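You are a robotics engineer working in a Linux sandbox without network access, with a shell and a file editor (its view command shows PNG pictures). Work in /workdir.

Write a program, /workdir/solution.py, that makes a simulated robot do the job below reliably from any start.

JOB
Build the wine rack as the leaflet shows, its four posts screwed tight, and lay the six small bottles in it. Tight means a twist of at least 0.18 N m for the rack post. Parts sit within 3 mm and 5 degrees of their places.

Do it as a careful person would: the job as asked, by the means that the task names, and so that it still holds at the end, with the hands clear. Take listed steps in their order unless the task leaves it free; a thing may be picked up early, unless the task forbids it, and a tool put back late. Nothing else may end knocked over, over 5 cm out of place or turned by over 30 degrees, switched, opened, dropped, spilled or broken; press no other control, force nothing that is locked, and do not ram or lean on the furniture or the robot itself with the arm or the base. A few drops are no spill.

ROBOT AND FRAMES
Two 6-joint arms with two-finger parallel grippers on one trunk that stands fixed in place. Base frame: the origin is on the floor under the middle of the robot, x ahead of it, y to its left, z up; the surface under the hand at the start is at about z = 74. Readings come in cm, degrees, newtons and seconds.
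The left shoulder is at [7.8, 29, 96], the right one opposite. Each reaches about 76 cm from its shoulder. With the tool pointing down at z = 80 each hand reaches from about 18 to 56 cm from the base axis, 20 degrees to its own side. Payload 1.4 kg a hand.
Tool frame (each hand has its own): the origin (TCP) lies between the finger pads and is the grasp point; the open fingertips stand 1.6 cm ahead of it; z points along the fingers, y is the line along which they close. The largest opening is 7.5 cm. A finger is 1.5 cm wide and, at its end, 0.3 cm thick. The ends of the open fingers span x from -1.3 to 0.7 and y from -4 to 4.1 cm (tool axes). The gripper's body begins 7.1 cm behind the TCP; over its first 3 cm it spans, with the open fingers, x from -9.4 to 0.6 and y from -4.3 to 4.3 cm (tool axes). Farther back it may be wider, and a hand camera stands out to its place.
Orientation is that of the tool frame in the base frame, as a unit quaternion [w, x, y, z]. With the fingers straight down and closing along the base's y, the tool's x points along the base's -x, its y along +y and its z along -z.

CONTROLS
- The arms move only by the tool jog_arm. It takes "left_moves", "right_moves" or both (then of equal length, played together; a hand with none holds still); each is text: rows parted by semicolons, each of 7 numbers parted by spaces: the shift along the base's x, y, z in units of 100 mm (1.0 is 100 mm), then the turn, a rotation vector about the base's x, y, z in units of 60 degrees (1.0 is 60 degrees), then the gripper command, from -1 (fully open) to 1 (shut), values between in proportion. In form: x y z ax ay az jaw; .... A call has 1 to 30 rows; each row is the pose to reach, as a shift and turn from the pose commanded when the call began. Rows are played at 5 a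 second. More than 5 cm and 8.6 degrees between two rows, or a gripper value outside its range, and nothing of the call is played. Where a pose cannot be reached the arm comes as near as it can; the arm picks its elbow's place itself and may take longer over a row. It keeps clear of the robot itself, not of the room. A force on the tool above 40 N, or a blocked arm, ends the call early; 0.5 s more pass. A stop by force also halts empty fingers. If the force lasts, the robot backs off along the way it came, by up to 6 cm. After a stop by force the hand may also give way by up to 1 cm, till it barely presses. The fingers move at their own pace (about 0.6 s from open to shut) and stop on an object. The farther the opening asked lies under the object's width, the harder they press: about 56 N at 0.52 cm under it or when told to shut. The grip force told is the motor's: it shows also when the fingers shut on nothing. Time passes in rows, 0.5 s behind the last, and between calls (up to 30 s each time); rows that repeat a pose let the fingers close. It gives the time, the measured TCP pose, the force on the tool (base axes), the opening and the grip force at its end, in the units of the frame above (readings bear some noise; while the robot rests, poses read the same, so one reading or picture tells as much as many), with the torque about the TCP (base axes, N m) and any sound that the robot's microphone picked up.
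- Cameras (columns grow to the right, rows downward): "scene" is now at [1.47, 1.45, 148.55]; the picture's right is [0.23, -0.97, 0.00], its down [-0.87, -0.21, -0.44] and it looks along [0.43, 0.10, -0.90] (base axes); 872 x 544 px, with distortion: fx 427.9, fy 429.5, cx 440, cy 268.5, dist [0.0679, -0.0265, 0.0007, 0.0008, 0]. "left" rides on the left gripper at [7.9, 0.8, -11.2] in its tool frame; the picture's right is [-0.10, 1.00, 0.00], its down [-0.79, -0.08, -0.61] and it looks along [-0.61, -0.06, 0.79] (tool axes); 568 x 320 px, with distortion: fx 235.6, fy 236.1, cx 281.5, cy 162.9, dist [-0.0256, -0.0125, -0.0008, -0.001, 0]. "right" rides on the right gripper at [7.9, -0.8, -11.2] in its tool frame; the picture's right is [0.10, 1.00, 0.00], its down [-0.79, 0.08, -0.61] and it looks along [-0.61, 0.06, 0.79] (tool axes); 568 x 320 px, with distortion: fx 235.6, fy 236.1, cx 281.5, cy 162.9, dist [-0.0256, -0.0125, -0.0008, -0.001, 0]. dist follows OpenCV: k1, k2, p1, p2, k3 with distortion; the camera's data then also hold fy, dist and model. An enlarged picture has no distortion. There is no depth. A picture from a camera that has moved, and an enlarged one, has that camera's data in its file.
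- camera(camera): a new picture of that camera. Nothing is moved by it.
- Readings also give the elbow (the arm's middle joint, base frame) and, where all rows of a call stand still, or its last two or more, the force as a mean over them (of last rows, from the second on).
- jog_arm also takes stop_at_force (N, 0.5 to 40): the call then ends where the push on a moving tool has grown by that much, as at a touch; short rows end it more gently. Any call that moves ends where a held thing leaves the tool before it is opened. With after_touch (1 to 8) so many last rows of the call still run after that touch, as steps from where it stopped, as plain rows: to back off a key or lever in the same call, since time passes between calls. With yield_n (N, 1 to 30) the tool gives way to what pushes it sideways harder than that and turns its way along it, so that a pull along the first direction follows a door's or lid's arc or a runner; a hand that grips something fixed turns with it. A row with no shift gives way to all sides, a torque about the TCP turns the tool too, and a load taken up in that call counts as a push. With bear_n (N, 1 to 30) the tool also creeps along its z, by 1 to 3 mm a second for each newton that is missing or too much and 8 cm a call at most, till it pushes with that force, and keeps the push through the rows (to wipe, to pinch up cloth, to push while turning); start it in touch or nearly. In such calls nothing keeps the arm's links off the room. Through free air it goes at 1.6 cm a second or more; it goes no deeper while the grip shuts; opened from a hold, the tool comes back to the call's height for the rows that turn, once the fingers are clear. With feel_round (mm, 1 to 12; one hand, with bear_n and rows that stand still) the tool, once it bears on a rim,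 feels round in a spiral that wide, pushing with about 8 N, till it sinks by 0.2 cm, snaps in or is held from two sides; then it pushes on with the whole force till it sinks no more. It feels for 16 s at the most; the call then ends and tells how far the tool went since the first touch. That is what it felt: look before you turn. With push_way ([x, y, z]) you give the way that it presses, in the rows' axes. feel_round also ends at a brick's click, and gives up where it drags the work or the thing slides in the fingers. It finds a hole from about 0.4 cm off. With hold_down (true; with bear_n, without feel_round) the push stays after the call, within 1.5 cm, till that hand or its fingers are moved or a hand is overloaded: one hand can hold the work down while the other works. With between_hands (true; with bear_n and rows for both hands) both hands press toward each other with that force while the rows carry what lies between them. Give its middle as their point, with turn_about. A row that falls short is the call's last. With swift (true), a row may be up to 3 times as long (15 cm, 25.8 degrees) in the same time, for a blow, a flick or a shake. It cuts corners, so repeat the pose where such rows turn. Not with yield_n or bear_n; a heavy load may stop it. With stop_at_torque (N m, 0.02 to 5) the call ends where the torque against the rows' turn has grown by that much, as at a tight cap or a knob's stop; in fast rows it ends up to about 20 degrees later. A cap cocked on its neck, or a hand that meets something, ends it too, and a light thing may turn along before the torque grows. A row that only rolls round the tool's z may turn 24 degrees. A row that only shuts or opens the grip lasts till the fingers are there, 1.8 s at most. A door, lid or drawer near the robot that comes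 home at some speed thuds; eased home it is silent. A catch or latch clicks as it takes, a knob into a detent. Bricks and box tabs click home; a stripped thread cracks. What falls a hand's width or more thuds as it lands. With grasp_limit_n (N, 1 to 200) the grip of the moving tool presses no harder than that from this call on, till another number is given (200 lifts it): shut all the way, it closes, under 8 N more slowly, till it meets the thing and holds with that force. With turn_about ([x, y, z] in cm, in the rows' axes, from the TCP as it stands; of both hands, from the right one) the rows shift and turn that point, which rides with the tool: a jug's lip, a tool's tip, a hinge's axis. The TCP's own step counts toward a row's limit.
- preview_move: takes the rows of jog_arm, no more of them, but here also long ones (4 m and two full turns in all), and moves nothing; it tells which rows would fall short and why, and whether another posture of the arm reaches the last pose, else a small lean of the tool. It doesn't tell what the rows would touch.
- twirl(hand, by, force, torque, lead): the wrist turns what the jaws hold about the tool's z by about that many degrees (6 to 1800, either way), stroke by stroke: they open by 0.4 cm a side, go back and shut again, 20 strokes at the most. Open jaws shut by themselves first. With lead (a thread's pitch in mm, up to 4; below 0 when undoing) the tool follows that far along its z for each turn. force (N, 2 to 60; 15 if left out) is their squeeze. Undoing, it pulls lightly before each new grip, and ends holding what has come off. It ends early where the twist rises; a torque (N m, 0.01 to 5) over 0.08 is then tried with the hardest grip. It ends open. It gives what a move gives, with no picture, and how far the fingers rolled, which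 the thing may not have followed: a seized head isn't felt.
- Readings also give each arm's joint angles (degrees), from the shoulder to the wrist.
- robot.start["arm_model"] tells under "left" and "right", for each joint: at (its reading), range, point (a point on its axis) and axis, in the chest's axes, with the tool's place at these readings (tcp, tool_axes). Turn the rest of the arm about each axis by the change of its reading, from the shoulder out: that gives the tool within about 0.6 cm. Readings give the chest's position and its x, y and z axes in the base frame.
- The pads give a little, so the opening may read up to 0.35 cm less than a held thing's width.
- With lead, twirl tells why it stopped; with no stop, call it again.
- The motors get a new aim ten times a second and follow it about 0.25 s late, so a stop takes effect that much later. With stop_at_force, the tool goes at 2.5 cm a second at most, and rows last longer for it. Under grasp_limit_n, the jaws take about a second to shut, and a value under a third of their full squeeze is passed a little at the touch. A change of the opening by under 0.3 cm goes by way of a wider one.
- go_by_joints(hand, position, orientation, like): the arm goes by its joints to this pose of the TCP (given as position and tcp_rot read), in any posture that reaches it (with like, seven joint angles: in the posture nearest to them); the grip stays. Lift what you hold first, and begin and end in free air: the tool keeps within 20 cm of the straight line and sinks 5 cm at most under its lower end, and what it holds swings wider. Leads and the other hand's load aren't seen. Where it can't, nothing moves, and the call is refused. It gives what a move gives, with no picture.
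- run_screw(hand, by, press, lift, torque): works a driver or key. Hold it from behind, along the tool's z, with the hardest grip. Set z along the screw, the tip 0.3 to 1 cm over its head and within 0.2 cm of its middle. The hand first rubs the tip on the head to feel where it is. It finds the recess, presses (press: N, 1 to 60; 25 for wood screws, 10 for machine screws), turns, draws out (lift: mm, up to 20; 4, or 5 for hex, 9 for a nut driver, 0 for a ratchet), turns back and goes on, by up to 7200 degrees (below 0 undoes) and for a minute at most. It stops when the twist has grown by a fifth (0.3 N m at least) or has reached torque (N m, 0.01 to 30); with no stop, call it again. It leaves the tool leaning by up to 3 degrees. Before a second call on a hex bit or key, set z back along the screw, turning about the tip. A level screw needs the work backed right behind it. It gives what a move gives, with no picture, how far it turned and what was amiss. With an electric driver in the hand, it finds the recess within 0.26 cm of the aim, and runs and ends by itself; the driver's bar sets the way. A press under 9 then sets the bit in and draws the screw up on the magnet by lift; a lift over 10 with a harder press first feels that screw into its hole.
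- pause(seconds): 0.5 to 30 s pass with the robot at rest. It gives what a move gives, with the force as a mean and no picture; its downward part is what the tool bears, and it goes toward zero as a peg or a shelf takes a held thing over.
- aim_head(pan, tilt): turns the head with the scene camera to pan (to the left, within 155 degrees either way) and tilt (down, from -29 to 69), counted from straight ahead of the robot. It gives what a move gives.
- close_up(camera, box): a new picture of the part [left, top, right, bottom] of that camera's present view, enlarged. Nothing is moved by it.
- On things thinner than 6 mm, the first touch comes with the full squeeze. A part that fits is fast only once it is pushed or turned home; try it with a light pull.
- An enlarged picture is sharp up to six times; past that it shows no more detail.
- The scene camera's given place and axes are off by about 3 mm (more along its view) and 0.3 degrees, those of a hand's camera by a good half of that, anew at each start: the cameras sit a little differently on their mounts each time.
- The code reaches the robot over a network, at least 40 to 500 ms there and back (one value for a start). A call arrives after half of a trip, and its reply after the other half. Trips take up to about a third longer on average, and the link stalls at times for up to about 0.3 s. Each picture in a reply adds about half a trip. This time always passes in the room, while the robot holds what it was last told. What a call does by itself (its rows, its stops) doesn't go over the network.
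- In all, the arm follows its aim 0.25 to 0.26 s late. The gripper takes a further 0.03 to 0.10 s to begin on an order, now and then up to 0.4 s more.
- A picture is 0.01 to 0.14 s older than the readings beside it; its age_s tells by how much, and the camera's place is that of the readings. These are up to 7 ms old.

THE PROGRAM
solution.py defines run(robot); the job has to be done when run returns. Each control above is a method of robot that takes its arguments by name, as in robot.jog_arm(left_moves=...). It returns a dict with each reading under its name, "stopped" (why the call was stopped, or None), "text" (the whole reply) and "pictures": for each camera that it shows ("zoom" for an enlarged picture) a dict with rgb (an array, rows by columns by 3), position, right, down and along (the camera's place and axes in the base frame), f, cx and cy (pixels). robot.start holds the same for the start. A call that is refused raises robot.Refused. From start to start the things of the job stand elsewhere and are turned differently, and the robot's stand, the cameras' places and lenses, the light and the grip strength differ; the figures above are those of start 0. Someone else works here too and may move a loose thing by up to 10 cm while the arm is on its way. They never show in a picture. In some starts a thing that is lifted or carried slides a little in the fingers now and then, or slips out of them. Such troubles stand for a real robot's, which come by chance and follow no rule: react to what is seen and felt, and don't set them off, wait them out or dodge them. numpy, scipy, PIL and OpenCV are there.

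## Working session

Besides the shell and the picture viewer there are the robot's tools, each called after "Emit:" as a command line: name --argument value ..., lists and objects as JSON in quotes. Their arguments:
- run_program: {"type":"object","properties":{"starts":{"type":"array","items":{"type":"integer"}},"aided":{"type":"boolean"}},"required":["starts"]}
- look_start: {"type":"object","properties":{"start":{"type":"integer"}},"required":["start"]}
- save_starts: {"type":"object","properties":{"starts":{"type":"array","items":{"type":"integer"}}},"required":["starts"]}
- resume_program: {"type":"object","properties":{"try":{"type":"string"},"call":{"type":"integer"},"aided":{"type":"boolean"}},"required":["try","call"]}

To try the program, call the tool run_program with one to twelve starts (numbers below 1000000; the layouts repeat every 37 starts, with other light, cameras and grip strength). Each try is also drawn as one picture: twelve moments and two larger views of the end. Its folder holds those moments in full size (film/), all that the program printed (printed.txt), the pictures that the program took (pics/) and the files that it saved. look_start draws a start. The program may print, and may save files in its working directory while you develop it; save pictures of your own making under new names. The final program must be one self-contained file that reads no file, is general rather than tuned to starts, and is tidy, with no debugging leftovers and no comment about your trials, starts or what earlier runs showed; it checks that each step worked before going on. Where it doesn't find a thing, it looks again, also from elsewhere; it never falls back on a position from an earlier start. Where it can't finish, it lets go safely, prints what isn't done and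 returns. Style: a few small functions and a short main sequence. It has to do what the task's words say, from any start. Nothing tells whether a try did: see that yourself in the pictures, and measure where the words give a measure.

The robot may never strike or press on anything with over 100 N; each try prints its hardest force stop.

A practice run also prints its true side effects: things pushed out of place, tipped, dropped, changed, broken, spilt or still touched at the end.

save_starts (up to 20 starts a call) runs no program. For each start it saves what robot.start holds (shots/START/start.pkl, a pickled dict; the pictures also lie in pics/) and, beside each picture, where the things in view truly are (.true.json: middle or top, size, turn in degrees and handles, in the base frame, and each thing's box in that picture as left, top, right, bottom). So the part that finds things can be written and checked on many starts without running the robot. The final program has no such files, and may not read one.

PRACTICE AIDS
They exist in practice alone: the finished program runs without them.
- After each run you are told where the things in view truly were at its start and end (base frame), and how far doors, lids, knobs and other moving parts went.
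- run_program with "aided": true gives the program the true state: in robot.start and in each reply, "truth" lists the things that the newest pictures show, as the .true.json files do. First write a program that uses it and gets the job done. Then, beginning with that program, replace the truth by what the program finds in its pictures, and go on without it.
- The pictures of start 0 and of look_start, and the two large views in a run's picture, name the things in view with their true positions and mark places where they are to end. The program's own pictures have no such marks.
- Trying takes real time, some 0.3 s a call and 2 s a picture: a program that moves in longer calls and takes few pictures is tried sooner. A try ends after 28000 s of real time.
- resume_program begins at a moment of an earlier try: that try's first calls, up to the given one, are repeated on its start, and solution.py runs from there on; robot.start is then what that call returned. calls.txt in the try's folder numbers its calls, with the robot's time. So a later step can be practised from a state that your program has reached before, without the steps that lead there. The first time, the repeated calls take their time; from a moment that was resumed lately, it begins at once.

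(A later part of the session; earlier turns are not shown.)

```bash
cd /workdir; cat src/b_shapes.py src/c_vision.py; cat dev/lab.py dev/hooks.py dev/stub.py
```

```text
# ---------------------------------------------------------------- shapes: distance, edges and balls that fill them

def along(corners, step):
    """Points and their directions along a polyline."""
    points, ways = [], []
    corners = np.array(corners, float)
    for a, b in zip(corners[:-1], corners[1:]):
        n = max(1, round(norm(b - a) / step))
        points += [a + (b - a) * (k + 0.5) / n for k in range(n)]
        ways += [unit(b - a)] * n
    return np.array(points), np.array(ways)


def ring(centre, radius, n):
    a = (np.arange(n) + 0.5) * 2 * np.pi / n
    return np.c_[np.cos(a), np.sin(a), 0 * a] * radius + centre, np.c_[-np.sin(a), np.cos(a), 0 * a]


def joined(lines):
    return tuple(map(np.vstack, zip(*lines)))


class Section:
    """Signed distance from a plane outline."""
    CELL, PAD = 0.04, 9

    def __init__(self, outline):
        outline = np.array(outline, float)
        self.low = outline.min(0) - self.PAD
        inside = np.zeros(((outline.max(0) + self.PAD - self.low) / self.CELL).astype(int)[::-1], np.uint8)
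        cv2.fillPoly(inside, [np.round((outline - self.low) / self.CELL).astype(np.int32)], 1)
        self.table = (ndimage.distance_transform_edt(1 - inside) - ndimage.distance_transform_edt(inside) + 0.5).astype(np.float32) * self.CELL

    def __call__(self, a, b):
        i = np.clip(((b - self.low[1]) / self.CELL + 0.5).astype(int), 0, self.table.shape[0] - 1)
        j = np.clip(((a - self.low[0]) / self.CELL + 0.5).astype(int), 0, self.table.shape[1] - 1)
        return self.table[i, j]


class Bar:
    """A bar along x with a hole at each end; top is the outline of its upper side for x >= 0."""

    def __init__(self, top, width, hole):
        top = [(-x, z) for x, z in top[::-1] if x > 0] + list(top)
        outline = np.array([(top[0][0], 0)] + top + [(top[-1][0], 0)], float)
        self.half, self.section = width / 2, Section(outline)
        lines = [along([(x, y, z) for x, z in [*outline, outline[0]]], 0.5) for y in (-self.half, self.half)]
        for a, b, c in zip(np.roll(outline, 1, 0), outline, np.roll(outline, -1, 0)):
            if unit(b - a) @ unit(c - b) < 0.8:
                lines.append(along([(b[0], -self.half, b[1]), (b[0], self.half, b[1])], 0.35))
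        self.lines = joined(lines + [ring((x, 0, z), 0.465, 16) for x in (-hole, hole) for z in (top[0][1], 0)])

    def dist(self, P):
        a, b = self.section(P[..., 0], P[..., 2]), np.abs(P[..., 1]) - self.half
        return np.where((a > 0) & (b > 0), np.hypot(a, b), np.maximum(a, b))

    def edges(self, eye):
        return self.lines


class Lathe:
    """A turned shape about z; side and rims are (radius, height)."""

    def __init__(self, side, rims, step, at=(0, 0, 0)):
        self.at, self.section = np.array(at, float), Section([(-r, z) for r, z in side[::-1]] + side)
        points, ways = along(side, step)
        self.side = np.c_[points, ways][ways[:, 1] > 0.3]
        self.rims = joined([ring((0, 0, z), r, max(10, int(6.3 * r / step))) for r, z in rims])

    def dist(self, P):
        P = P - self.at
        return self.section(np.hypot(P[..., 0], P[..., 1]), P[..., 2])

    def edges(self, eye):
        eye = eye - self.at
        r, z, dr, dz = self.side.T
        c = (r + dr / dz * (eye[2] - z)) / (np.hypot(*eye[:2]) + 1e-9)
        seen = np.abs(c) < 0.97
        r, z, dr, dz = np.tile(self.side[seen].T, 2)
        a = np.arctan2(eye[1], eye[0]) + np.r_[np.arccos(c[seen]), -np.arccos(c[seen])]
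        outline = np.c_[r * np.cos(a), r * np.sin(a), z], np.c_[dr * np.cos(a), dr * np.sin(a), dz]
        P, D = joined([outline, self.rims])
        return P + self.at, D


class Slab:
    """A box with rounded edges that stands on z = 0."""

    def __init__(self, size, radius):
        self.half, self.radius, self.mid = np.array(size) / 2 - radius, radius, UP * size[2] / 2
        x, y, z = self.half
        self.lines = joined([along([(x, y, h), (-x, y, h), (-x, -y, h), (x, -y, h), (x, y, h)], 0.7) for h in (-z, z)])
        self.out = np.sign(self.lines[0]) * np.isclose(np.abs(self.lines[0]), self.half)

    def dist(self, P):
        d = np.abs(P - self.mid) - self.half
        return norm(np.maximum(d, 0), axis=-1) + np.minimum(d.max(-1), 0) - self.radius

    def edges(self, eye):
        P, D = self.lines[0] + self.mid, self.lines[1]
        n = unit(np.cross(D, eye - P))
        n *= np.sign((n * self.out).sum(1))[:, None]
        seen = (n * self.out >= 0).all(1)
        return (P + self.radius * n)[seen], D[seen]


class Kind:
    """What all things of one sort share.

    balls: rows of x, y, z and radius that fill it. paint: for each colour, points that show it.
    rests: the poses in which it may be found on a level surface. count: how many there are."""

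    def __init__(self, name, size, shapes, balls=(), paint=None, rests=(np.eye(4),), count=1):
        self.name, self.size, self.shapes, self.balls = name, np.array(size, float), shapes, np.array(balls, float)
        self.paint, self.rests, self.count = paint, rests, count
        self.round = isinstance(shapes[0], Lathe)
        self.middle = UP * size[2] / 2
        self.ends = grid(0, 0, (0, 0.8 * size[2])) if self.round else grid((1.5 - size[0] / 2, size[0] / 2 - 1.5), 0, 0)
        self.symmetries = turn('z', np.arange(0, 360, 15 if self.round else 180))


def grid(*axes):
    return np.array(list(itertools.product(*map(np.atleast_1d, axes))), float)


def toppled(axis, width, height):
    return shift(z=width / 2) @ turn(axis, -90) @ shift(z=-height / 2)


def rail_kind(name, colour, height, notch):
    radius = np.hypot(notch, 4 - height)
    a = np.linspace(-1, 1, 9) * np.arcsin(notch / radius)
    arc = np.c_[radius * np.sin(a), 4 - radius * np.cos(a)]
    top = [*arc[4:], *(arc + [7.5, 0]), (11.5, height), (11.5, TAB), (15, TAB)]
    balls = np.r_[grid(np.linspace(-14.2, 14.2, 21), 0, 0.9, 1.1), grid(np.linspace(-10.6, 10.6, 15), 0, height - 1, 1.2)]
    return Kind(name, (30, 2, height), [Bar(top, 2, 13.5)], balls, {colour: grid(np.linspace(-12, 12, 9), 0, 1)},
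                (np.eye(4), toppled('x', 2, height)), 2)


SLAB, TAB, POST_BODY, STUD_TOP, BOTTLE_AXIS, BOTTLE_SHIFT = 1.5, 1.6, 7.0, 4.2, 4.0, 9.55
STUDS = grid((-13.5, 13.5), (-5.5, 5.5), 0)
STUD_SHAPE = [(0.38, SLAB), (0.38, 2.7), (0.4, 2.7), (0.4, 3.9), (0.28, STUD_TOP)], [(0.28, STUD_TOP)], 0.3
STUD = Kind('stud', (0.8, 0.8, STUD_TOP), [Lathe(*STUD_SHAPE)], grid(0, 0, 3, 0.4))
BASE = Kind('base', (31, 15.6, STUD_TOP), [Slab((31, 15.6, SLAB), 0.2), *(Lathe(*STUD_SHAPE, at) for at in STUDS)],
            grid(np.linspace(-14.5, 14.5, 17), np.linspace(-6.8, 6.8, 9), 0.75, 1), {'slate': grid((-12, -4, 4, 12), (-5, 0, 5), SLAB)})
BOTTLE_RAIL, NECK_RAIL = rail_kind('bottle rail', 'oak', 2.8, 2.31), rail_kind('neck rail', 'walnut', 3.7, 1.32)
TIE = Kind('cross tie', (14, 2.4, 1.2), [Bar([(7, 1.2)], 2.4, 5.5)], grid(np.linspace(-6.4, 6.4, 11), (-0.6, 0.6), 0.6, 0.7),
           {'walnut': grid((-4, -2, 0, 2, 4), 0, 0.7), 'wood': grid((-6, 0, 6), (-2.3, 2.3), 0.6)}, (np.eye(4), toppled('x', 2.4, 1.2)), 2)
POST = Kind('post', (2.6, 2.6, 10.1), [Lathe([(1.285, 0), (1.285, POST_BODY), (0.39, POST_BODY), (0.39, 9.6), (0.2, 10.1)],
                                             [(1.285, 0), (1.285, POST_BODY), (0.2, 10.1)], 0.4)],
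            np.r_[grid(0, 0, np.linspace(1.1, 6, 5), 1.35), grid(0, 0, (7.8, 8.7, 9.6), 0.5)],
            {'steel': grid(0, 0, (9, 9.3, 9.6)), 'oak': grid(0, 0, (1, 2.5, 4, 5.5))}, (np.eye(4), toppled('y', 2.6, 10.1)), 4)
BOTTLE = Kind('bottle', (5, 5, 18.5), [Lathe([(2.5, 0), (2.5, 10.6), (2.3, 11.5), (1.7, 12.3), (1.22, 13), (1.22, 18.5)],
                                             [(2.5, 0.15), (1.22, 13), (1.22, 18.5)], 0.6)],
              [*grid(0, 0, np.linspace(2.4, 10, 6), 2.55), *grid(0, 0, np.linspace(13, 17.5, 4), 1.3),
               *np.c_[ring(UP * 0.9, 1.6, 8)[0], np.full(8, 0.9)]],
              {'glass': grid(0, 0, (1, 3, 5, 7, 9, 10.5)), 'red': grid(0, 0, (15, 16, 17, 18))}, (np.eye(4), toppled('y', 5, 18.5)), 6)
BOARD = Kind('board', (34, 26, 0.8), [Slab((34, 26, 0.8), 0.15)], paint={'birch': grid((-12, -4, 4, 12), (-10, -3, 3, 10), 0.8)}, count=2)
LEAFLET = Kind('leaflet', (29.7, 42, 0.4), [Slab((29.7, 42, 0.4), 0.05)], grid(np.linspace(-12.5, 12.5, 8), np.linspace(-18, 18, 11), 0, 2.8),
               {'paper': grid((-13.4, -9.4, -4.4), (-19, -12, 0, 19), 0.4), 'oak': grid(-16.1, (-19, -8, 8, 19), 0.4)},
               [turn('y', -a) @ shift(14.85) for a in (62, 69)])
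LOOSE = (BOTTLE, NECK_RAIL, BOTTLE_RAIL, TIE, POST)


class Thing:
    def __init__(self, kind, T):
        self.kind, self.T = kind, T

    @property
    def middle(self):
        return apply(self.T, self.kind.middle)

    @property
    def balls(self):
        return apply(self.T, self.kind.balls[:, :3]), self.kind.balls[:, 3]

    def dist(self, P, horizon=8.0):
        """Signed distance of points from the thing, at most horizon."""
        P = apply(inv(self.T), P)
        box = np.abs(P - self.kind.middle) - self.kind.size / 2
        near = np.maximum(np.maximum(box[..., 0], box[..., 1]), box[..., 2]) < horizon
        d = np.full(near.shape, horizon)
        if near.any():
            d[near] = np.minimum(np.min([shape.dist(P[near]) for shape in self.kind.shapes], 0), horizon)
        return d

    def hides(self, P, eye, depth):
        """Which points it hides: their way to the eye passes through it, at least so deep."""
        P, eye = (apply(inv(self.T), points) for points in (P, eye))
        ways, far = unit(eye - P) + 1e-9, norm(eye - P, axis=1)
        walls = (self.kind.middle + np.multiply.outer([[-0.5], [0.5]], self.kind.size) - P) / ways
        enter, leave = walls.min(0).max(1).clip(0.25), np.minimum(walls.max(0).min(1), far)
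        hidden = enter < leave
        if hidden.any():
            steps = enter[hidden, None] * (leave / enter)[hidden, None] ** np.linspace(0, 1, 20)
            rays = P[hidden, None] + ways[hidden, None] * steps[..., None]
            hidden[hidden] = np.min([shape.dist(rays) for shape in self.kind.shapes], (0, 2)) < -depth
        return hidden

    def edges(self, eye, others=()):
        """Points and directions of the edges that show from eye, in the thing's own frame."""
        P, D = joined([shape.edges(apply(inv(self.T), eye)) for shape in self.kind.shapes])
        W = apply(self.T, P)
        seen = ~self.hides(W, eye, 0.045)
        for other in others:
            if other is not self:
                seen[seen] = ~other.hides(W[seen], eye, 0.02)
        return P[seen], D[seen]


# ---------------------------------------------------------------- pictures, and fitting the things' edges to them

DIRECTIONS = 12
# Bounds of brightness, redness and yellowness (logarithms), counted from the table's wood.
COLOURS = {'slate': [((-0.8, -0.2, -0.6), (0.35, 0.0, -0.22))],
           'walnut': [((-1.5, 0.02, -0.4), (0.25, 0.26, 0.12))],
           'oak': [((-1.1, -0.08, -0.07), (0.7, 0.07, 0.45))],
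           'birch': [((0.05, -0.12, -0.25), (0.9, 0.0, 0.12))],
           'wood': [((-1.1, -0.12, -0.25), (0.9, 0.07, 0.45))],
           'red': [((-1.8, 0.22, -0.8), (0.4, 1.5, 0.1))],
           'steel': [((-1.2, -0.2, -0.6), (1.0, 0.0, -0.05))],
           'paper': [((0.0, -0.2, -0.5), (1.2, 0.0, -0.14))],
           'glass': [((-4, -1, -1), (-0.45, 0.02, 0.5)), ((-4, -1, -1), (1.2, 0.04, -0.12))]}


class Picture:
    """An undistorted picture. T is its camera's pose; hidden marks the pixels that show the robot."""

    def __init__(self, rgb, T, f, centre):
        self.rgb, self.T, self.f, self.centre = rgb, T, f, np.array(centre, float)
        self.size = np.array(rgb.shape[1::-1])
        self.lab = cv2.GaussianBlur(cv2.cvtColor(rgb.astype(np.float32) / 255, cv2.COLOR_RGB2Lab), (0, 0), 0.8)
        self.hidden = np.pad(np.zeros(self.size[::-1] - 8, np.uint8), 4, constant_values=1)
        self.masks = {}

    @property
    def eye(self):
        return self.T[:3, 3]

    def pixels(self, P, T=np.eye(4)):
        C = apply(inv(self.T) @ T, P)
        return C[..., :2] / np.maximum(C[..., 2:], 0.05) * self.f + self.centre

    def places(self, u, z):
        """Where the rays of these pixels reach the height z."""
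        rays = np.c_[(u - self.centre) / self.f, np.ones(len(u))] @ self.T[:3, :3].T
        return self.eye + rays * (z - self.eye[2]) / np.minimum(rays[:, 2:], -0.01)

    def cells(self, u):
        column, row = (np.clip(u[..., k] + 0.5, 0, self.size[k] - 1).astype(int) for k in (0, 1))
        return row * self.size[0] + column

    def shows(self, u):
        return self.hidden.take(self.cells(u)) == 0

    def hide_balls(self, centres, radii):
        depth = apply(inv(self.T), centres)[:, 2]
        ahead = depth > radii + 1
        for u, r in zip(self.pixels(centres[ahead]), self.f * radii[ahead] / depth[ahead]):
            cv2.circle(self.hidden, tuple(u.astype(int)), int(r) + 1, 1, -1)

    def hide(self, P):
        hull = cv2.convexHull(np.clip(self.pixels(P), -9999, 9999).astype(np.int32))
        cv2.fillConvexPoly(self.hidden, hull, 1)
        cv2.polylines(self.hidden, [hull], True, 1, 6)

    def hide_trunk(self):
        x, y, z = self.eye - [TRUNK_FRONT + 0.5, 0, TRUNK_TOP]
        if z > 7 * (x > 0.5):
            walls = np.array([(-z, 0, x), (0, -z, y - TRUNK_HALF), (0, z, -y - TRUNK_HALF)]) @ self.T[:3, :3]
            rows, columns = np.ogrid[:self.size[1], :self.size[0]]
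            self.hidden[np.all([a * (columns - self.centre[0]) + c * self.f > b * (self.centre[1] - rows) for a, b, c in walls], 0)] = 1

    def project(self, T, P, D):
        """Those edge points of a thing at T that show: places, pixels and the edges' normals in the picture."""
        P, D = apply(T, P), D @ T[:3, :3].T
        u = self.pixels(P)
        ok = self.shows(u)
        way = unit(self.pixels(P[ok] + 0.01 * D[ok]) - u[ok])
        return P[ok], u[ok], way[:, ::-1] * [-1, 1]

    def pull(self, P, n):
        """How many pixels each point moves along its normal for a cm in x, y and z."""
        C = apply(inv(self.T), P)
        return np.c_[n, -(n * C[:, :2]).sum(1) / C[:, 2]] * self.f / C[:, 2:] @ self.T[:3, :3].T

    def sample(self, u):
        u = u.astype(np.float32)
        return cv2.remap(self.lab, u[..., 0], u[..., 1], cv2.INTER_LINEAR, borderMode=cv2.BORDER_REPLICATE)

    def nearest_edge(self, u, n, reach):
        """Offset of the likeliest edge along each normal, and its weight (0: none)."""
        k = np.arange(-2 * int(2.5 * reach + 3), 2 * int(2.5 * reach + 3) + 1) / 2
        a, b, c = (self.sample(u[:, None] + n[:, None] * k[:, None] + aside * n[:, None, ::-1] * [1, -1]) for aside in (-1.2, 0, 1.2))
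        mean = (a + b + c) / 3
        slope = norm(mean[:, 4:] - mean[:, :-4], axis=2) / 2 - 0.2 * norm(c - a, axis=2)[:, 2:-2]
        k, before, peak, after = k[3:-3], slope[:, :-2], slope[:, 1:-1], slope[:, 2:]
        merit = np.where((peak > before) & (peak >= after) & (peak > 0.8), np.minimum(peak, 5) * np.exp(-0.5 * (k / reach) ** 2), 0)
< truncated lines 301-353 >
...oat32), np.zeros(size[::-1], np.float32)
    for tile in tiles:
        H = lens(view) @ inv(lens(tile))
        weight = cv2.warpPerspective(cv2.distanceTransform(np.pad(np.ones(tile.size[::-1] - 4, np.uint8), 2), cv2.DIST_L2, 3), H, size)
        total += cv2.warpPerspective(tile.rgb, H, size, flags=cv2.INTER_CUBIC) * weight[..., None]
        weights += weight
    view = Picture(np.uint8(total / np.maximum(weights, 1e-3)[..., None]), view.T, view.f, view.centre)
    view.hidden[weights < 3] = 1
    view.hide_trunk()
    return view


def search(pictures, things, others, centre, cov, tries=2400):
    """The motion of the things, within cov, that best lays their edges on the pictures'."""
    views, scale = [], np.linalg.cholesky(cov).T
    for picture in pictures * bool(things):
        P, _, n = joined([picture.project(t.T, *t.edges(picture.eye, others)) for t in things])
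        some = RNG.permutation(len(P))[:180]
        if len(P) >= 10:
            views.append((picture, P[some], n[some]))
    if not views:
        return np.eye(4)
    X = np.vstack([np.zeros(6), RNG.normal(size=(tries, 6))])
    for keep, width in ((40, 10), (40, 7), (20, 5), (20, 3.5), (10, 2.5), (10, 2)):
        motions = twist(X @ scale, centre)
        match = np.average([p.match(p.pixels(P, motions), n, width) for p, P, n in views], 0, [len(P) for _, P, _ in views])
        best = X[np.argsort(0.002 * (X ** 2).sum(1) - match)[:keep]]
        more = tries // 3
        X = np.vstack([best, best[RNG.integers(keep, size=more)] + RNG.normal(size=(more, 6)) * RNG.uniform(0.2, 1, (more, 1)) * width / 35])
    return twist(best[0] @ scale, centre)


def adjust(pictures, things, others, groups, reaches=(4, 3, 2, 1.5, 1.2, 1.2)):
    """Moves groups (members, centre, cov) of cameras or things so that the things' edges meet the pictures'.

    Gives the groups' twists and their covariance."""
    prior = np.zeros((6 * len(groups),) * 2)
    for k, (_, _, cov) in enumerate(groups):
        prior[6 * k:6 * k + 6, 6 * k:6 * k + 6] = inv(cov)
    total, firmness = np.zeros(len(prior)), prior
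    for count, reach in enumerate(reaches):
        if count % 3 == 0:
            edges = [(p, t, t.edges(p.eye, others)) for p in pictures for t in things]
        rows = []
        for p, t, lines in edges:
            P, u, n = p.project(t.T, *lines)
            if len(P):
                g = p.pull(P, n)
                rows.append(np.column_stack([*p.nearest_edge(u, n, reach)] + [
                    ((t in members) - (p in members)) * np.c_[g, np.cross(P - centre, g)] for members, centre, _ in groups]))
        if not rows:
            break
        rows = np.vstack(rows)
        offset, weight, J, x = rows[:, 0], rows[:, 1], rows[:, 2:], np.zeros(len(prior))
        for width in (0.8, 0.8, 0.4, 0.4, 0.4, 0.4):
            w = weight / (1 + ((offset - J @ x) / (reach * width)) ** 2) ** 2
            firmness = J.T @ (J * w[:, None]) + prior
            x = np.linalg.solve(firmness, J.T @ (w * offset) - prior @ total)
        total += x
        for k, (members, centre, _) in enumerate(groups):
            for member in members:
                member.T = twist(x[6 * k:6 * k + 6], centre) @ member.T
    return total, inv(firmness)


def support(pictures, things, others):
    """The share of the things' edge points that lie on edges of the pictures, and how many of them show."""
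    hits = []
    for picture, thing in itertools.product(pictures, things):
        P, u, n = picture.project(thing.T, *thing.edges(picture.eye, others))
        if len(P):
            offset, weight = picture.nearest_edge(u, n, 1.5)
            hits.extend((weight > 0) & (np.abs(offset) < np.maximum(1.2, 0.05 * norm(picture.pull(P, n), axis=1))))
    return np.count_nonzero(hits) / max(1, len(hits)), len(hits)
"""development support: the library plus logging, picture dumps and snapshots (none of it goes into the final program)"""
import os
for _k in ('OMP_NUM_THREADS','OPENBLAS_NUM_THREADS'): os.environ[_k]='1'
import glob,pickle,time,copy,traceback,sys
for _f in sorted(glob.glob('/workdir/src/[a-z]_*.py')): exec(compile(open(_f).read(),_f,'exec'))
cv2.setNumThreads(0)
np.set_printoptions(precision=2,suppress=True,linewidth=200)
KINDS={'slate base':BASE,'cross tie':TIE,'rack post':POST,'small merlot bottle':BOTTLE,'neck rail':NECK_RAIL,'bottle rail':BOTTLE_RAIL}
ALLKINDS={k.name:k for k in ALL_KINDS}
CELL=[];_log=[]
def log(*a):
    if not _log: _log.append(open('log.txt','w',buffering=1))
    print(f"{CELL[0].link.now['t']:7.1f}" if CELL else '',*a,file=_log[0])
def from_truth(truth):
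    return [Thing(KINDS[t['name']],shift(*t['centre'][:2],t['foot_top_z'][0])@turn('z',t['yaw'])) for t in truth if t['tilt']<45]
def overlay(pic,things,k=1.5):
    im=cv2.resize(pic.rgb[...,::-1],None,fx=k,fy=k,interpolation=cv2.INTER_CUBIC)
    for c in cv2.findContours(pic.hidden,cv2.RETR_LIST,cv2.CHAIN_APPROX_NONE)[0]: cv2.polylines(im,[(c*k).astype(np.int32)],True,(255,128,0),1)
    for t in things:
        for p in (pic.project(t.T,*t.edges(pic.eye,things))[1]+.5)*k-.5: cv2.circle(im,tuple(np.round(p*8).astype(int)),7,(0,255,0),-1,cv2.LINE_AA,3)
    return im
def pack(things): return [(t.kind.name,t.T) for t in things]
def unpack(L): return [Thing(ALLKINDS[k],T) for k,T in L]
_n=[0]
def dump(pic,things,tag):
    """stores the picture and the model for later drawing (show.py)"""
    _n[0]+=1;os.makedirs('d',exist_ok=True)
    pickle.dump((cv2.imencode('.jpg',pic.rgb,[1,95])[1],pic.T,pic.f,pic.centre,np.packbits(pic.hidden),pack(things)),open(f'd/{_n[0]:03d}_{tag}.pkl','wb'));return _n[0]
def undump(f):
    j,T,fo,c,h,L=pickle.load(open(f,'rb'));p=Picture(cv2.imdecode(j,1),T,fo,c);p.hidden=np.unpackbits(h)[:p.hidden.size].reshape(p.hidden.shape);return p,unpack(L)
def tw(A,B): return between(A,B)/TWIST_UNITS
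def nm(t): return f'{t.kind.name}({t.middle[0]:.0f},{t.middle[1]:.0f},{t.middle[2]:.1f})' if t else 'table'
def snapshot(c):
    ix=lambda t:c.things.index(t) if t in c.things else None
    return copy.deepcopy(dict(things=pack(c.things),rack=[ix(t) for t in c.rack],slack=[ix(t) for t in c.slack],drags=c.drags,misses=[(c.arms.index(a),T) for a,T in c.misses],head_fix=c.head_fix,head=c.head and (c.head.T,c.head.f,c.head.centre),lens=c.lens,
        arms=[{**{k:v for k,v in a.__dict__.items() if k not in('link','held')},'held':ix(a.held)} for a in c.arms]))
def revive(robot,s):
    class R: start={**robot.start,'pictures':{'scene':{'dist':s['lens']}}}
    c=Cell(R);c.link.robot=robot;c.things=unpack(s['things']);c.rack=[c.things[i] for i in s['rack']];c.slack=[c.things[i] for i in s.get('slack',[])];c.drags=s.get('drags',0);c.misses=[(c.arms[a],T) for a,T in s.get('misses',[])];c.head_fix=s['head_fix'];c.head=Picture(np.zeros((544,872,3),np.uint8),*s['head'])
    for a,d in zip(c.arms,s['arms']): a.__dict__.update(copy.deepcopy(d));a.held=None if d['held'] is None else c.things[d['held']]
    return c
def states(folder):
    out=[];f=open(f'/workdir/runs/{folder}/states.pkl','rb')
    try:
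        while 1: out.append(pickle.load(f))
    except Exception: return out
def restore(robot,folder):
    t,s,now=min(states(folder),key=lambda e:abs(e[0]-robot.start['t']));print('restored',t,robot.start['t']);return revive(robot,s)
def offline(folder,t=1e9):
    t,s,now=min(states(folder)[::-1],key=lambda e:abs(e[0]-t))
    class R: start=now
    return revive(R,s)
def keep():
    c=CELL[0];pickle.dump((c.link.now['t'],snapshot(c),{k:v for k,v in c.link.now.items() if k not in('pictures','arm_model','text')}),open('states.pkl','ab'))
_call=Link.__call__;NCALL=[0]
def _logged(self,control,**kw):
    keep();NCALL[0]+=1
    r=_call(self,control,**kw)
    odd=[l for l in r['text'].split('\n') if l and not l.startswith(('t:','left_','right_','chest','head','truth')) and 'joints allow' not in l and not l.startswith('stops so far')]
    if odd and control not in('close_up','camera'): log('   >>',NCALL[0],control,odd)
    return r
Link.__call__=_logged
_init=Cell.__init__
def _made(self,robot): _init(self,robot);CELL[:]=[self]
Cell.__init__=_made
def wrap(owner,name):
    def deco(f):
        old=owner[name] if isinstance(owner,dict) else getattr(owner,name)
        new=lambda *a,**k:f(old,*a,**k)
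        owner.__setitem__(name,new) if isinstance(owner,dict) else setattr(owner,name,new)
    return deco
G=globals()
@wrap(Cell,'look')
def _(old,c,arm,*a,**k):
    T=arm.T;p,ok=old(c,arm,*a,**k);s=support([p],[t for t in c.things if t is not arm.held and norm(t.middle-T[:3,3])<45],c.things)
    log(' look',arm.name[0],dump(p,c.things,'look'),'ok' if ok else 'FAILED','moved',tw(T,arm.T),'off',arm.offset,arm.errors[12:],f'sup {s[0]:.2f} {s[1]}');return p,ok
@wrap(Cell,'track')
def _(old,c,p,things,*a,**k):
    T=things[0].T;r=old(c,p,things,*a,**k);log('  track',*[dump(x,c.things,'track') for x in p],nm(things[0]),len(things),tw(T,things[0].T),f'{r[0]:.2f} {r[1]:.0f}');return r
@wrap(G,'find')
def _(old,p,known,kinds,*a):
    t=time.process_time();new=old(p,known,kinds,*a);known=known+new
    if kinds: log(' find',dump(p,known,'find'),*a,f'{time.process_time()-t:.1f}s',[f'{nm(t)} {support([p],[t],known)[0]:.2f}' for t in new],'lacking',[k.name for k in ALL_KINDS if sum(t.kind is k for t in known)<k.count])
    return new
@wrap(Arm,'follow')
def _(old,arm,path,*a,**k):
    old(arm,path,*a,**k);T=shift(*arm.errors[12:])@forward(arm.side,path[-1]);log('   move',arm.name[0],len(path),arm.T[:3,3],'err',tw(T,arm.T),'dq',arm.q-path[-1],'sag',arm.sag,'lag',arm.lag)
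@wrap(Arm,'resync')
def _(old,arm): log('   resync',arm.name,arm.aim-arm.reading);old(arm)
if os.path.exists('/workdir/dev/hooks.py'): exec(compile(open('/workdir/dev/hooks.py').read(),'hooks','exec'))
def callers():
    f=sys._getframe(1);L=[]
    while f and len(L)<7: L.append(f.f_code.co_name);f=f.f_back
    return L
def truth_of(c,t):
    L=[r for r in c.link.now.get('truth',[]) if KINDS.get(r['name']) is t.kind]
    if not L: return ''
    r=min(L,key=lambda r:norm(t.middle-r['centre']));return f"true-model {np.array(r['centre'])-t.middle} yaw {r['yaw']} tilt {r['tilt']}"
def sname(s): return f"{s.arm.name[0]} {nm(s.thing)} g{[g is s.grasp for g in GRASPS[s.thing.kind]].index(True)} cost {s.cost:.1f} -> {s.goal[:3,3]} {'FINAL' if s.final else ''} {[nm(b) for b in s.blockers]}"
@wrap(G,'pick')
def _(old,c,s):
    log('PICK',f'call {NCALL[0]}',sname(s),truth_of(c,s.thing));old(c,s);log(' picked',s.arm.width,'grip',tw(inv(s.grasp.G),s.arm.grip))
@wrap(G,'perform')
def _(old,c,s):
    if s.blockers: log('BLOCKED',sname(s))
    old(c,s)
@wrap(G,'shut')
def _(old,arm,g,f):
    try: old(arm,g,f)
    finally: log('  shut',arm.width)
@wrap(G,'survey')
def _(old,c,*a): log('SURVEY',f'call {NCALL[0]}',*a);old(c,*a)
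@wrap(G,'follow_leads')
def _(old,c,*a):
    n=len(c.things);old(c,*a)
    if c.things[n:]: log(' ADDED',[f'{nm(t)} {truth_of(c,t)}' for t in c.things[n:]],'lacking',[k.name for k in lacking(c)])
@wrap(G,'next_lookout')
def _(old,c,i,*a):
    t=time.process_time();r=old(c,i,*a);log(' LOOKOUT',r[0].name,r[1].round(),forward(r[0].side,r[1])[:3,3].round(),i[r[2]].sum().round(1),i.sum().round(1),f'{time.process_time()-t:.1f}s');return r
@wrap(G,'work')
def _(old,c):
    if c.link.now['t']>float(open('/workdir/dev/limit.txt').read()): raise KeyError('time limit')
    try: old(c)
    except ValueError: log('CRASH',traceback.format_exc());raise
@wrap(G,'tighten')
def _(old,c,arm,post,g):
    try: old(c,arm,post,g)
    finally: log('FINISH',nm(post),truth_of(c,post),'| base',truth_of(c,c.base))
@wrap(G,'adjust')
def _(old,ps,ts,others,groups,*a,**k):
    r=old(ps,ts,others,groups,*a,**k);who=callers()[2]
    if who=='tighten': log(' post seen',r[0]/TWIST_UNITS,support(ps,ts,others),[dump(p,others+ts,'post') for p in ps])
    if who=='two_views': log('  views',r[0]/np.tile(TWIST_UNITS,2))
    return r
@wrap(G,'haul')
def _(old,arm,way):
    r=old(arm,way);log('  haul',way,r,CELL[0].link.now[arm.name+'_contact_force']);return r
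@wrap(Fitting,'hover')
def _(old,f,*a):
    n=NCALL[0];old(f,*a);log(' hover',NCALL[0]-n,f.miss.ravel())
@wrap(G,'drag_base')
def _(old,c):
    log('DRAG',f'call {NCALL[0]}',c.base.middle,heading(c.base.T[:3,0]).round(1),truth_of(c,c.base));old(c)
@wrap(G,'weed')
def _(old,c,p,*a):
    r=old(c,p,*a)
    if r: log(' WEEDED',[nm(t) for t in r])
    return r
@wrap(Fitting,'watch')
def _(old,f,*a):
    old(f,*a);log(' watch miss',f.miss.ravel(),truth_of(f.cell,f.thing),'| base',truth_of(f.cell,f.cell.base))
@wrap(Fitting,'finish')
def _(old,f):
    try: old(f)
    finally: log('FINISH',nm(f.thing),'miss',f.miss.ravel(),truth_of(f.cell,f.thing),'| base',truth_of(f.cell,f.cell.base))
@wrap(Arm,'wiggle')
def _(old,arm,T,size,*a):
    old(arm,T,size,*a);log('  wiggle',size,tw(T,arm.T),CELL[0].link.now[arm.name+'_contact_force'])
@wrap(Arm,'play')
def _(old,arm,aims,*a,**k):
    q=arm.q;r=old(arm,aims,*a,**k)
    if 'stop_at_torque' in k or len(aims)==3 and 'withstands' in callers():
        log('  stroke' if k else '  trial',(r or '')[11:50],'J6',q[5].round(1),arm.q[5].round(1),'z',arm.T[2,3].round(2),'w',arm.width,arm.torque,CELL[0].link.now[arm.name+'_contact_force'],truth_of(CELL[0],CELL[0].slack[0])[-20:].replace('yaw','Y'))
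    return r
_tinit=Trouble.__init__
def _t(self,*a): Exception.__init__(self,*a);log('TROUBLE',f'call {NCALL[0]}',*a)
Trouble.__init__=_t
@wrap(G,'clear_away')
def _(old,c):
    old(c)
    p=c.close_up(c.rack,20);log('ENDVIEW',dump(p,c.things,'end'),c.track([p],c.rack,sliding(.5,1.5)),[f"{t.kind.name[:6]} %.2f %.2f"%refine(p,Thing(t.kind,t.T),[o for o in c.things if o is not t],spread(.3,[.5,.5,2])) for t in c.rack[1:]])
def true_strays(c,bs):
    tr=c.link.now.get('truth',[]);B=c.base.T;P=[apply(inv(B),np.array(x['centre']))[:2] for x in tr if x['name'] in('slate base','rack post')]
    if len(P)<3: return ''
    P=np.array(P);N=np.r_[STUDS[:,:2],[[0,0]]];N=N[norm(P[:,None]-N,axis=2).argmin(1)]
    A=np.r_[np.c_[np.ones(len(N)),0*N[:,0],-N[:,1]],np.c_[0*N[:,0],np.ones(len(N)),N[:,0]]];x=np.linalg.lstsq(A,np.r_[(P-N)[:,0],(P-N)[:,1]],rcond=None)[0]
    Bt=B@shift(x[0],x[1])@turn('z',np.degrees(x[2]))
    return np.array([apply(inv(Bt),np.array(min((q for q in tr if 'merlot' in q['name']),key=lambda q:norm(b.middle-q['centre']))['centre']))[1]-.35 for b in bs])
@wrap(G,'measure_bottles')
def _(old,c,bs):
    old(c,bs);log('MEASURED',f'call {NCALL[0]}',np.array([stray(c,b) for b in bs]),'true',true_strays(c,bs))
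@wrap(G,'slide')
def _(old,c,b):
    log('SLIDE',nm(b),round(stray(c,b),2));old(c,b);log('SLID',round(stray(c,b),2))
import sys;sys.path.insert(0,'/workdir/dev')
import lab,time,traceback
def run(robot):
    t0=time.time()
    try: lab.run(robot)
    except Exception: print(traceback.format_exc());lab.log(traceback.format_exc())
    lab.keep();print(round(time.time()-t0),'s real',round(time.process_time()),'s cpu')
```

```bash
cd /workdir; ls runs | tail -15; ls runs/034_start188/d | head -30; head -60 runs/034_start188/log.txt | cut -c1-260; cat dev/show.py; grep -n "TRUNK\|TABLE_HALF" src/a_geometry.py src/e_arm.py | head
```

```text
033_start166
033_start174
033_start71
034_start108
034_start150
034_start153
034_start154
034_start160
034_start171
034_start172
034_start176
034_start178
034_start183
034_start188
034_start196
001_find.pkl
002_track.pkl
003_track.pkl
004_track.pkl
005_find.pkl
006_look.pkl
007_find.pkl
008_track.pkl
009_look.pkl
010_find.pkl
011_look.pkl
012_find.pkl
013_track.pkl
014_look.pkl
015_find.pkl
016_look.pkl
017_find.pkl
018_track.pkl
019_look.pkl
020_find.pkl
021_look.pkl
022_find.pkl
023_look.pkl
024_find.pkl
025_look.pkl
026_find.pkl
027_look.pkl
028_find.pkl
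029_look.pkl
030_find.pkl
    0.0    resync left [0. 0. 0. 0. 0. 0.]
    5.8    resync right [0.  0.  0.  0.1 0.  0. ]
   13.6  find 1 3.4s ['base(38,-12,76.1) 0.91', 'leaflet(64,-19,87.5) 1.00', 'board(35,-45,74.4) 0.92', 'board(36,20,74.4) 0.71', 'bottle(27,-14,76.5) 0.93', 'bottle(19,-52,84.0) 0.88', 'bottle(40,31,84.0) 0.93', 'bottle(26,41,83.2) 0.87', 'bottle(20,24,84.0) 
   13.6   track 2 leaflet(64,-19,87.5) 1 [-0.03  0.02 -0.    0.    0.   -0.  ] 0.87 124
   13.6   track 3 board(34,-45,74.4) 1 [-0.12  0.03  0.   -0.01 -0.   -0.12] 0.77 120
   13.6   track 4 board(36,19,74.4) 1 [-0.05 -0.96  0.    0.    0.    0.01] 0.78 115
   13.6  find 5 0.6 0.5s [] lacking ['post']
   27.8    move l 1 [ 30.69  12.05 103.59] err [-0.11 -0.04 -0.32  0.24  1.01 -0.04] dq [ 0.   0.6  0.1  0.3 -0.3  0. ] sag [ 0.   -0.3  -0.05 -0.15  0.15  0.  ] lag [0.45 1.15 0.98 0.93 0.83 0.9 ]
   27.8  look l 6 ok moved [-0.2   1.15 -0.3   2.    3.55 -2.31] off [ 0.32  0.2   0.21  3.67 -0.23 -1.97] [ 1.35  0.39 -0.19] sup 0.89 1457
   27.8  find 7 0.6 0.4s ['post(26,11,79.8) 0.54'] lacking []
   27.8   track 8 post(26,11,79.8) 1 [0. 0. 0. 0. 0. 0.] 0.35 49
   34.0    move l 1 [ 38.38  52.61 103.82] err [-0.27  0.1   0.26  0.15  0.07  0.35] dq [-0.24 -0.24 -0.25  0.5   0.18  0.07] sag [ 0.12 -0.18  0.08 -0.4   0.06 -0.04] lag [0.39 1.22 0.91 1.05 0.78 0.92]
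   34.0  look l 9 ok moved [-0.19 -0.56  0.   -1.05  0.2  -0.15] off [ 0.21 -0.35  0.16  4.71 -1.11 -1.98] [ 1.53  0.24 -0.36] sup 0.91 456
   34.0  find 10 0.6 0.7s [] lacking ['post']
   39.2    move l 1 [ 56.73  26.94 101.79] err [ 0.24 -0.32  0.33  0.15 -0.94 -0.11] dq [ 0.47 -0.14 -0.28 -0.56  0.32  0.3 ] sag [-0.11 -0.11  0.21 -0.12 -0.1  -0.18] lag [0.27 1.26 0.85 1.19 0.87 0.99]
   39.2  look l 11 ok moved [ 0.04  0.09 -0.1   0.32  0.04  0.13] off [ 0.15 -0.1   0.13  4.36 -0.45 -1.98] [ 1.52  0.22 -0.36] sup 0.87 838
   39.2  find 12 0.6 0.6s [] lacking ['post']
   39.2   track 13 post(51,-22,80.2) 1 [0. 0. 0. 0. 0. 0.] 0.18 90
   51.0    move l 1 [-10.35  55.74 105.03] err [ 0.05 -0.07 -0.06 -0.19 -0.05 -0.14] dq [ 0.05 -0.05  0.2   0.04  0.04 -0.11] sag [-0.13 -0.09  0.12 -0.14 -0.12 -0.13] lag [0.29 1.24 0.81 1.19 0.86 1.01]
   59.0    move r 1 [ 30.24 -12.2  103.86] err [-0.56 -0.11 -0.06  0.07  0.39 -0.17] dq [ 0.2 -1.   1.3  0.  -0.2  0.4] sag [-0.1  0.  -0.5  0.   0.1 -0.2] lag [0.4  1.3  0.75 1.   0.85 0.8 ]
   59.0  look r 14 ok moved [-0.36 -0.74 -0.19 -3.69  1.    0.57] off [ 0.45 -0.06  0.09  2.69  2.64 -0.41] [ 0.4   0.36 -0.07] sup 0.89 1525
   59.0  find 15 0.6 0.6s [] lacking ['post']
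   64.9    move r 1 [ 37.51 -51.81 103.57] err [-0.18 -0.05 -0.11  0.14  0.15 -0.11] dq [-0.22 -0.19  0.48 -0.11 -0.08 -0.1 ] sag [ 0.01  0.1  -0.74  0.06  0.14 -0.15] lag [0.35 1.35 0.88 0.97 0.87 0.78]
   64.9  look r 16 ok moved [-0.27  0.44 -0.21  0.88  0.55  0.22] off [ 0.18 -0.21  0.09  3.42  1.9  -0.72] [ 0.51  0.59 -0.27] sup 0.79 983
   64.9  find 17 0.6 0.4s ['post(36,6,75.3) 0.44'] lacking []
   64.9   track 18 post(36,6,75.3) 1 [0. 0. 0. 0. 0. 0.] 0.29 69
   70.0    move r 1 [ 55.58 -26.3  101.88] err [ 0.12  0.12  0.33 -0.54 -0.47  0.12] dq [ 0.35  0.17 -0.93  0.32  0.62  0.08] sag [-0.16  0.01 -0.27 -0.11 -0.17 -0.19] lag [0.27 1.3  0.65 0.89 1.03 0.81]
   70.0  look r 19 ok moved [-0.08 -0.59 -0.38 -0.11  0.59 -0.23] off [-0.56  0.04  0.02  3.58  2.06 -1.2 ] [ 0.49  0.59 -0.38] sup 0.83 668
   70.0  find 20 0.6 0.7s [] lacking ['post']
   70.0  LOOKOUT left [-19.  20.  82.  84.  78.  61.] [38. 33. 99.] 76.6 588.0 0.3s
   81.8    move r 1 [-11.62 -55.18 105.35] err [-0.2  -0.18  0.26 -0.38  0.23  0.16] dq [-0.12  0.36 -1.01  0.21 -0.09 -0.26] sag [-0.11 -0.17  0.23 -0.21 -0.12 -0.06] lag [0.25 1.39 0.92 0.95 1.05 0.88]
   88.0    move l 1 [39.31 33.39 98.15] err [-0.42 -0.06 -0.37 -0.35  1.28  0.25] dq [-0.12  0.13  0.91  0.26  0.07  0.14] sag [-0.07 -0.15 -0.34 -0.27 -0.15 -0.2 ] lag [0.33 1.21 0.59 1.12 0.88 0.97]
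   88.0  look l 21 ok moved [ 0.01  0.   -0.01 -0.12 -0.45 -0.06] off [-0.06 -0.2   0.37  3.79 -0.78 -2.31] [ 1.44  0.13 -0.28] sup 0.87 588
   88.0  find 22 0.6 0.5s [] lacking ['post']
   88.0  LOOKOUT right [-48.  -2. 102.  83.  98. -66.] [ 17. -51. 101.] 59.9 526.7 0.3s
   95.8    move l 1 [-10.94  56.01 105.88] err [-0.47  0.29  0.7   1.06  0.69 -0.03] dq [-0.41  0.44 -2.09  0.39 -0.16 -0.42] sag [ 0.13 -0.37  0.16 -0.46 -0.07  0.01] lag [0.23 1.33 0.4  1.21 0.92 0.86]
  100.8    move r 1 [ 16.97 -50.87 100.27] err [-0.17 -0.02 -0.1  -0.16 -0.3  -0.31] dq [-0.43 -0.43  0.57 -0.49 -0.11 -0.12] sag [ 0.11  0.04 -0.06  0.03 -0.07 -0.  ] lag [0.36 1.28 0.78 1.08 1.07 0.85]
  100.8  look r 23 ok moved [ 0.19 -0.14  0.01  0.31 -0.22 -0.17] off [ 0.05  0.24 -0.59  3.53  1.72 -0.64] [ 0.46  0.41 -0.33] sup 0.83 718
  100.8  find 24 0.6 0.6s [] lacking ['post']
  100.8  LOOKOUT right [-24.   8.  99.  73.  75.  91.] [ 38. -35.  98.] 58.1 478.8 0.3s
  107.8    move r 1 [ 37.92 -34.47  97.61] err [-0.25  0.11 -0.4   0.51  0.38 -0.32] dq [-0.16 -0.17  1.2  -0.51 -0.31  0.16] sag [ 0.19  0.13 -0.56  0.29  0.09 -0.08] lag [0.41 1.32 1.04 0.94 0.98 0.81]
  107.8  look r 25 ok moved [ 0.31 -0.2  -0.1  -0.38  0.18  0.08] off [ 0.28  0.55 -1.4   3.94  2.42 -0.57] [ 0.58  0.31 -0.55] sup 0.85 853
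  107.8  find 26 0.6 0.5s [] lacking ['post']
  107.8  LOOKOUT right [ 34.  15.  84.  81.  89. -71.] [ 35. -15.  99.] 49.5 432.3 0.3s
  116.9    move r 1 [ 35.73 -14.14  98.76] err [-0.06  0.2  -0.14 -0.31  0.2   0.32] dq [ 0.42  0.4  -0.16  0.09  0.14  0.1 ] sag [-0.02 -0.07 -0.48  0.24  0.02 -0.13] lag [0.31 1.22 1.   0.92 0.94 0.84]
  116.9  look r 27 ok moved [ 0.04 -0.17  0.12  0.03 -0.18 -0.01] off [ 0.1  -0.13 -1.02  4.18  2.2  -0.67] [ 0.63  0.26 -0.6 ] sup 0.83 807
  116.9  find 28 0.6 0.5s [] lacking ['post']
  116.9  LOOKOUT left [  1.   0. 106.  76.  72.  82.] [32. 20. 99.] 35.7 392.7 0.2s
  126.7    move r 1 [-11.64 -55.69 105.64] err [-0.35 -0.37  0.78 -0.93  0.8  -0.14] dq [-0.07  0.53 -2.39  0.64  0.14  0.04] sag [ 0.01 -0.34  0.02 -0.08 -0.05 -0.15] lag [0.3  1.36 0.75 1.09 0.91 0.83]
  134.5    move l 1 [33.3  20.61 99.55] err [ 0.15  0.04  0.37 -0.21 -0.84  0.17] dq [-0.2  -0.46 -0.36 -0.01 -0.2  -0.04] sag [ 0.24 -0.14  0.34 -0.46  0.03  0.03] lag [0.3  1.21 0.52 1.2  0.87 0.88]
  134.5  look l 29 ok moved [-0.02  0.01 -0.08  0.19  0.25  0.04] off [ 0.03 -0.03  0.26  4.14 -0.47 -2.12] [ 1.45  0.11 -0.3 ] sup 0.93 1151
  134.5  find 30 0.6 0.5s [] lacking ['post']
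  134.5  LOOKOUT right [-28.  14.  84.  83.  92. -56.] [ 31. -48. 100.] 21.9 364.1 0.2s
  143.8    move l 1 [-10.52  55.76 104.61] err [-0.05  0.05 -0.54 -0.43 -0.27 -0.08] dq [-0.01  0.28  0.94 -0.72  0.   -0.09] sag [ 0.24 -0.28 -0.13 -0.1   0.02  0.07] lag [0.3  1.15 0.78 1.37 0.87 0.85]
  149.2    move r 1 [ 31.96 -47.53  99.33] err [ 0.14  0.08 -0.18  0.08  0.12  0.31] dq [ 0.24  0.24  0.13 -0.23 -0.02 -0.07] sag [-0.11 -0.46 -0.05  0.03 -0.04 -0.12] lag [0.24 1.29 0.73 1.14 0.91 0.82]
  149.2  look r 31 ok moved [-0.03  0.19  0.06  0.11 -0.35 -0.06] off [ 0.27 -0.36 -0.78  4.06  1.88 -0.47] [ 0.62  0.34 -0.63] sup 0.81 1129
  149.2  find 32 0.6 0.4s ['post(27,6,75.3) 0.11'] lacking []
  149.2   track 33 post(27,6,75.3) 1 [0. 0. 0. 0. 0. 0.] 0.40 86
  149.2  LOOKOUT right [ -35.   32.   61.   82.  110. -103.] [ 36. -63. 101.] 25.6 346.6 0.3s
  153.6    move r 1 [ 36.88 -62.43 100.6 ] err [-0.19 -0.02 -0.1  -0.19 -0.13 -0.14] dq [-0.14 -0.65  1.3  -0.87  0.09 -0.01] sag [-0.04 -0.13 -0.55  0.47 -0.08 -0.11] lag [0.22 1.46 0.99 0.92 0.89 0.82]
"""show.py run n n ... : overlays of dumped pictures into t.png"""
import sys,os;os.chdir('/workdir/dev')
from lab import *
ims=[];run=None
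for a in sys.argv[1:]:
    if not a.isdigit(): run=glob.glob('/workdir/runs/'+a.replace(':','_start'))[0];continue
    p,th=undump(glob.glob(f'{run}/d/{int(a):03d}_*')[0]);w=int(os.environ.get('W',780));im=overlay(p,th if not os.environ.get('RAW') else [],w/p.size[0])
    cv2.putText(im,f'{run[14:]} {a}',(6,18),0,.55,(0,255,255),2);ims.append(im)
n=max(1,1600//w);h=max(i.shape[0] for i in ims);ims=[cv2.copyMakeBorder(i,0,h-i.shape[0],0,w-i.shape[1],0) for i in ims]
n=min(n,len(ims));ims+=[0*ims[0]]*(-len(ims)%n)
cv2.imwrite('t.png',np.vstack([np.hstack(ims[i:i+n]) for i in range(0,len(ims),n)]))
src/a_geometry.py:15:TABLE, TABLE_HALF, TRUNK_TOP, TRUNK_FRONT, TRUNK_HALF = 74.0, 60.5, 86.2, 16.5, 44.0
```

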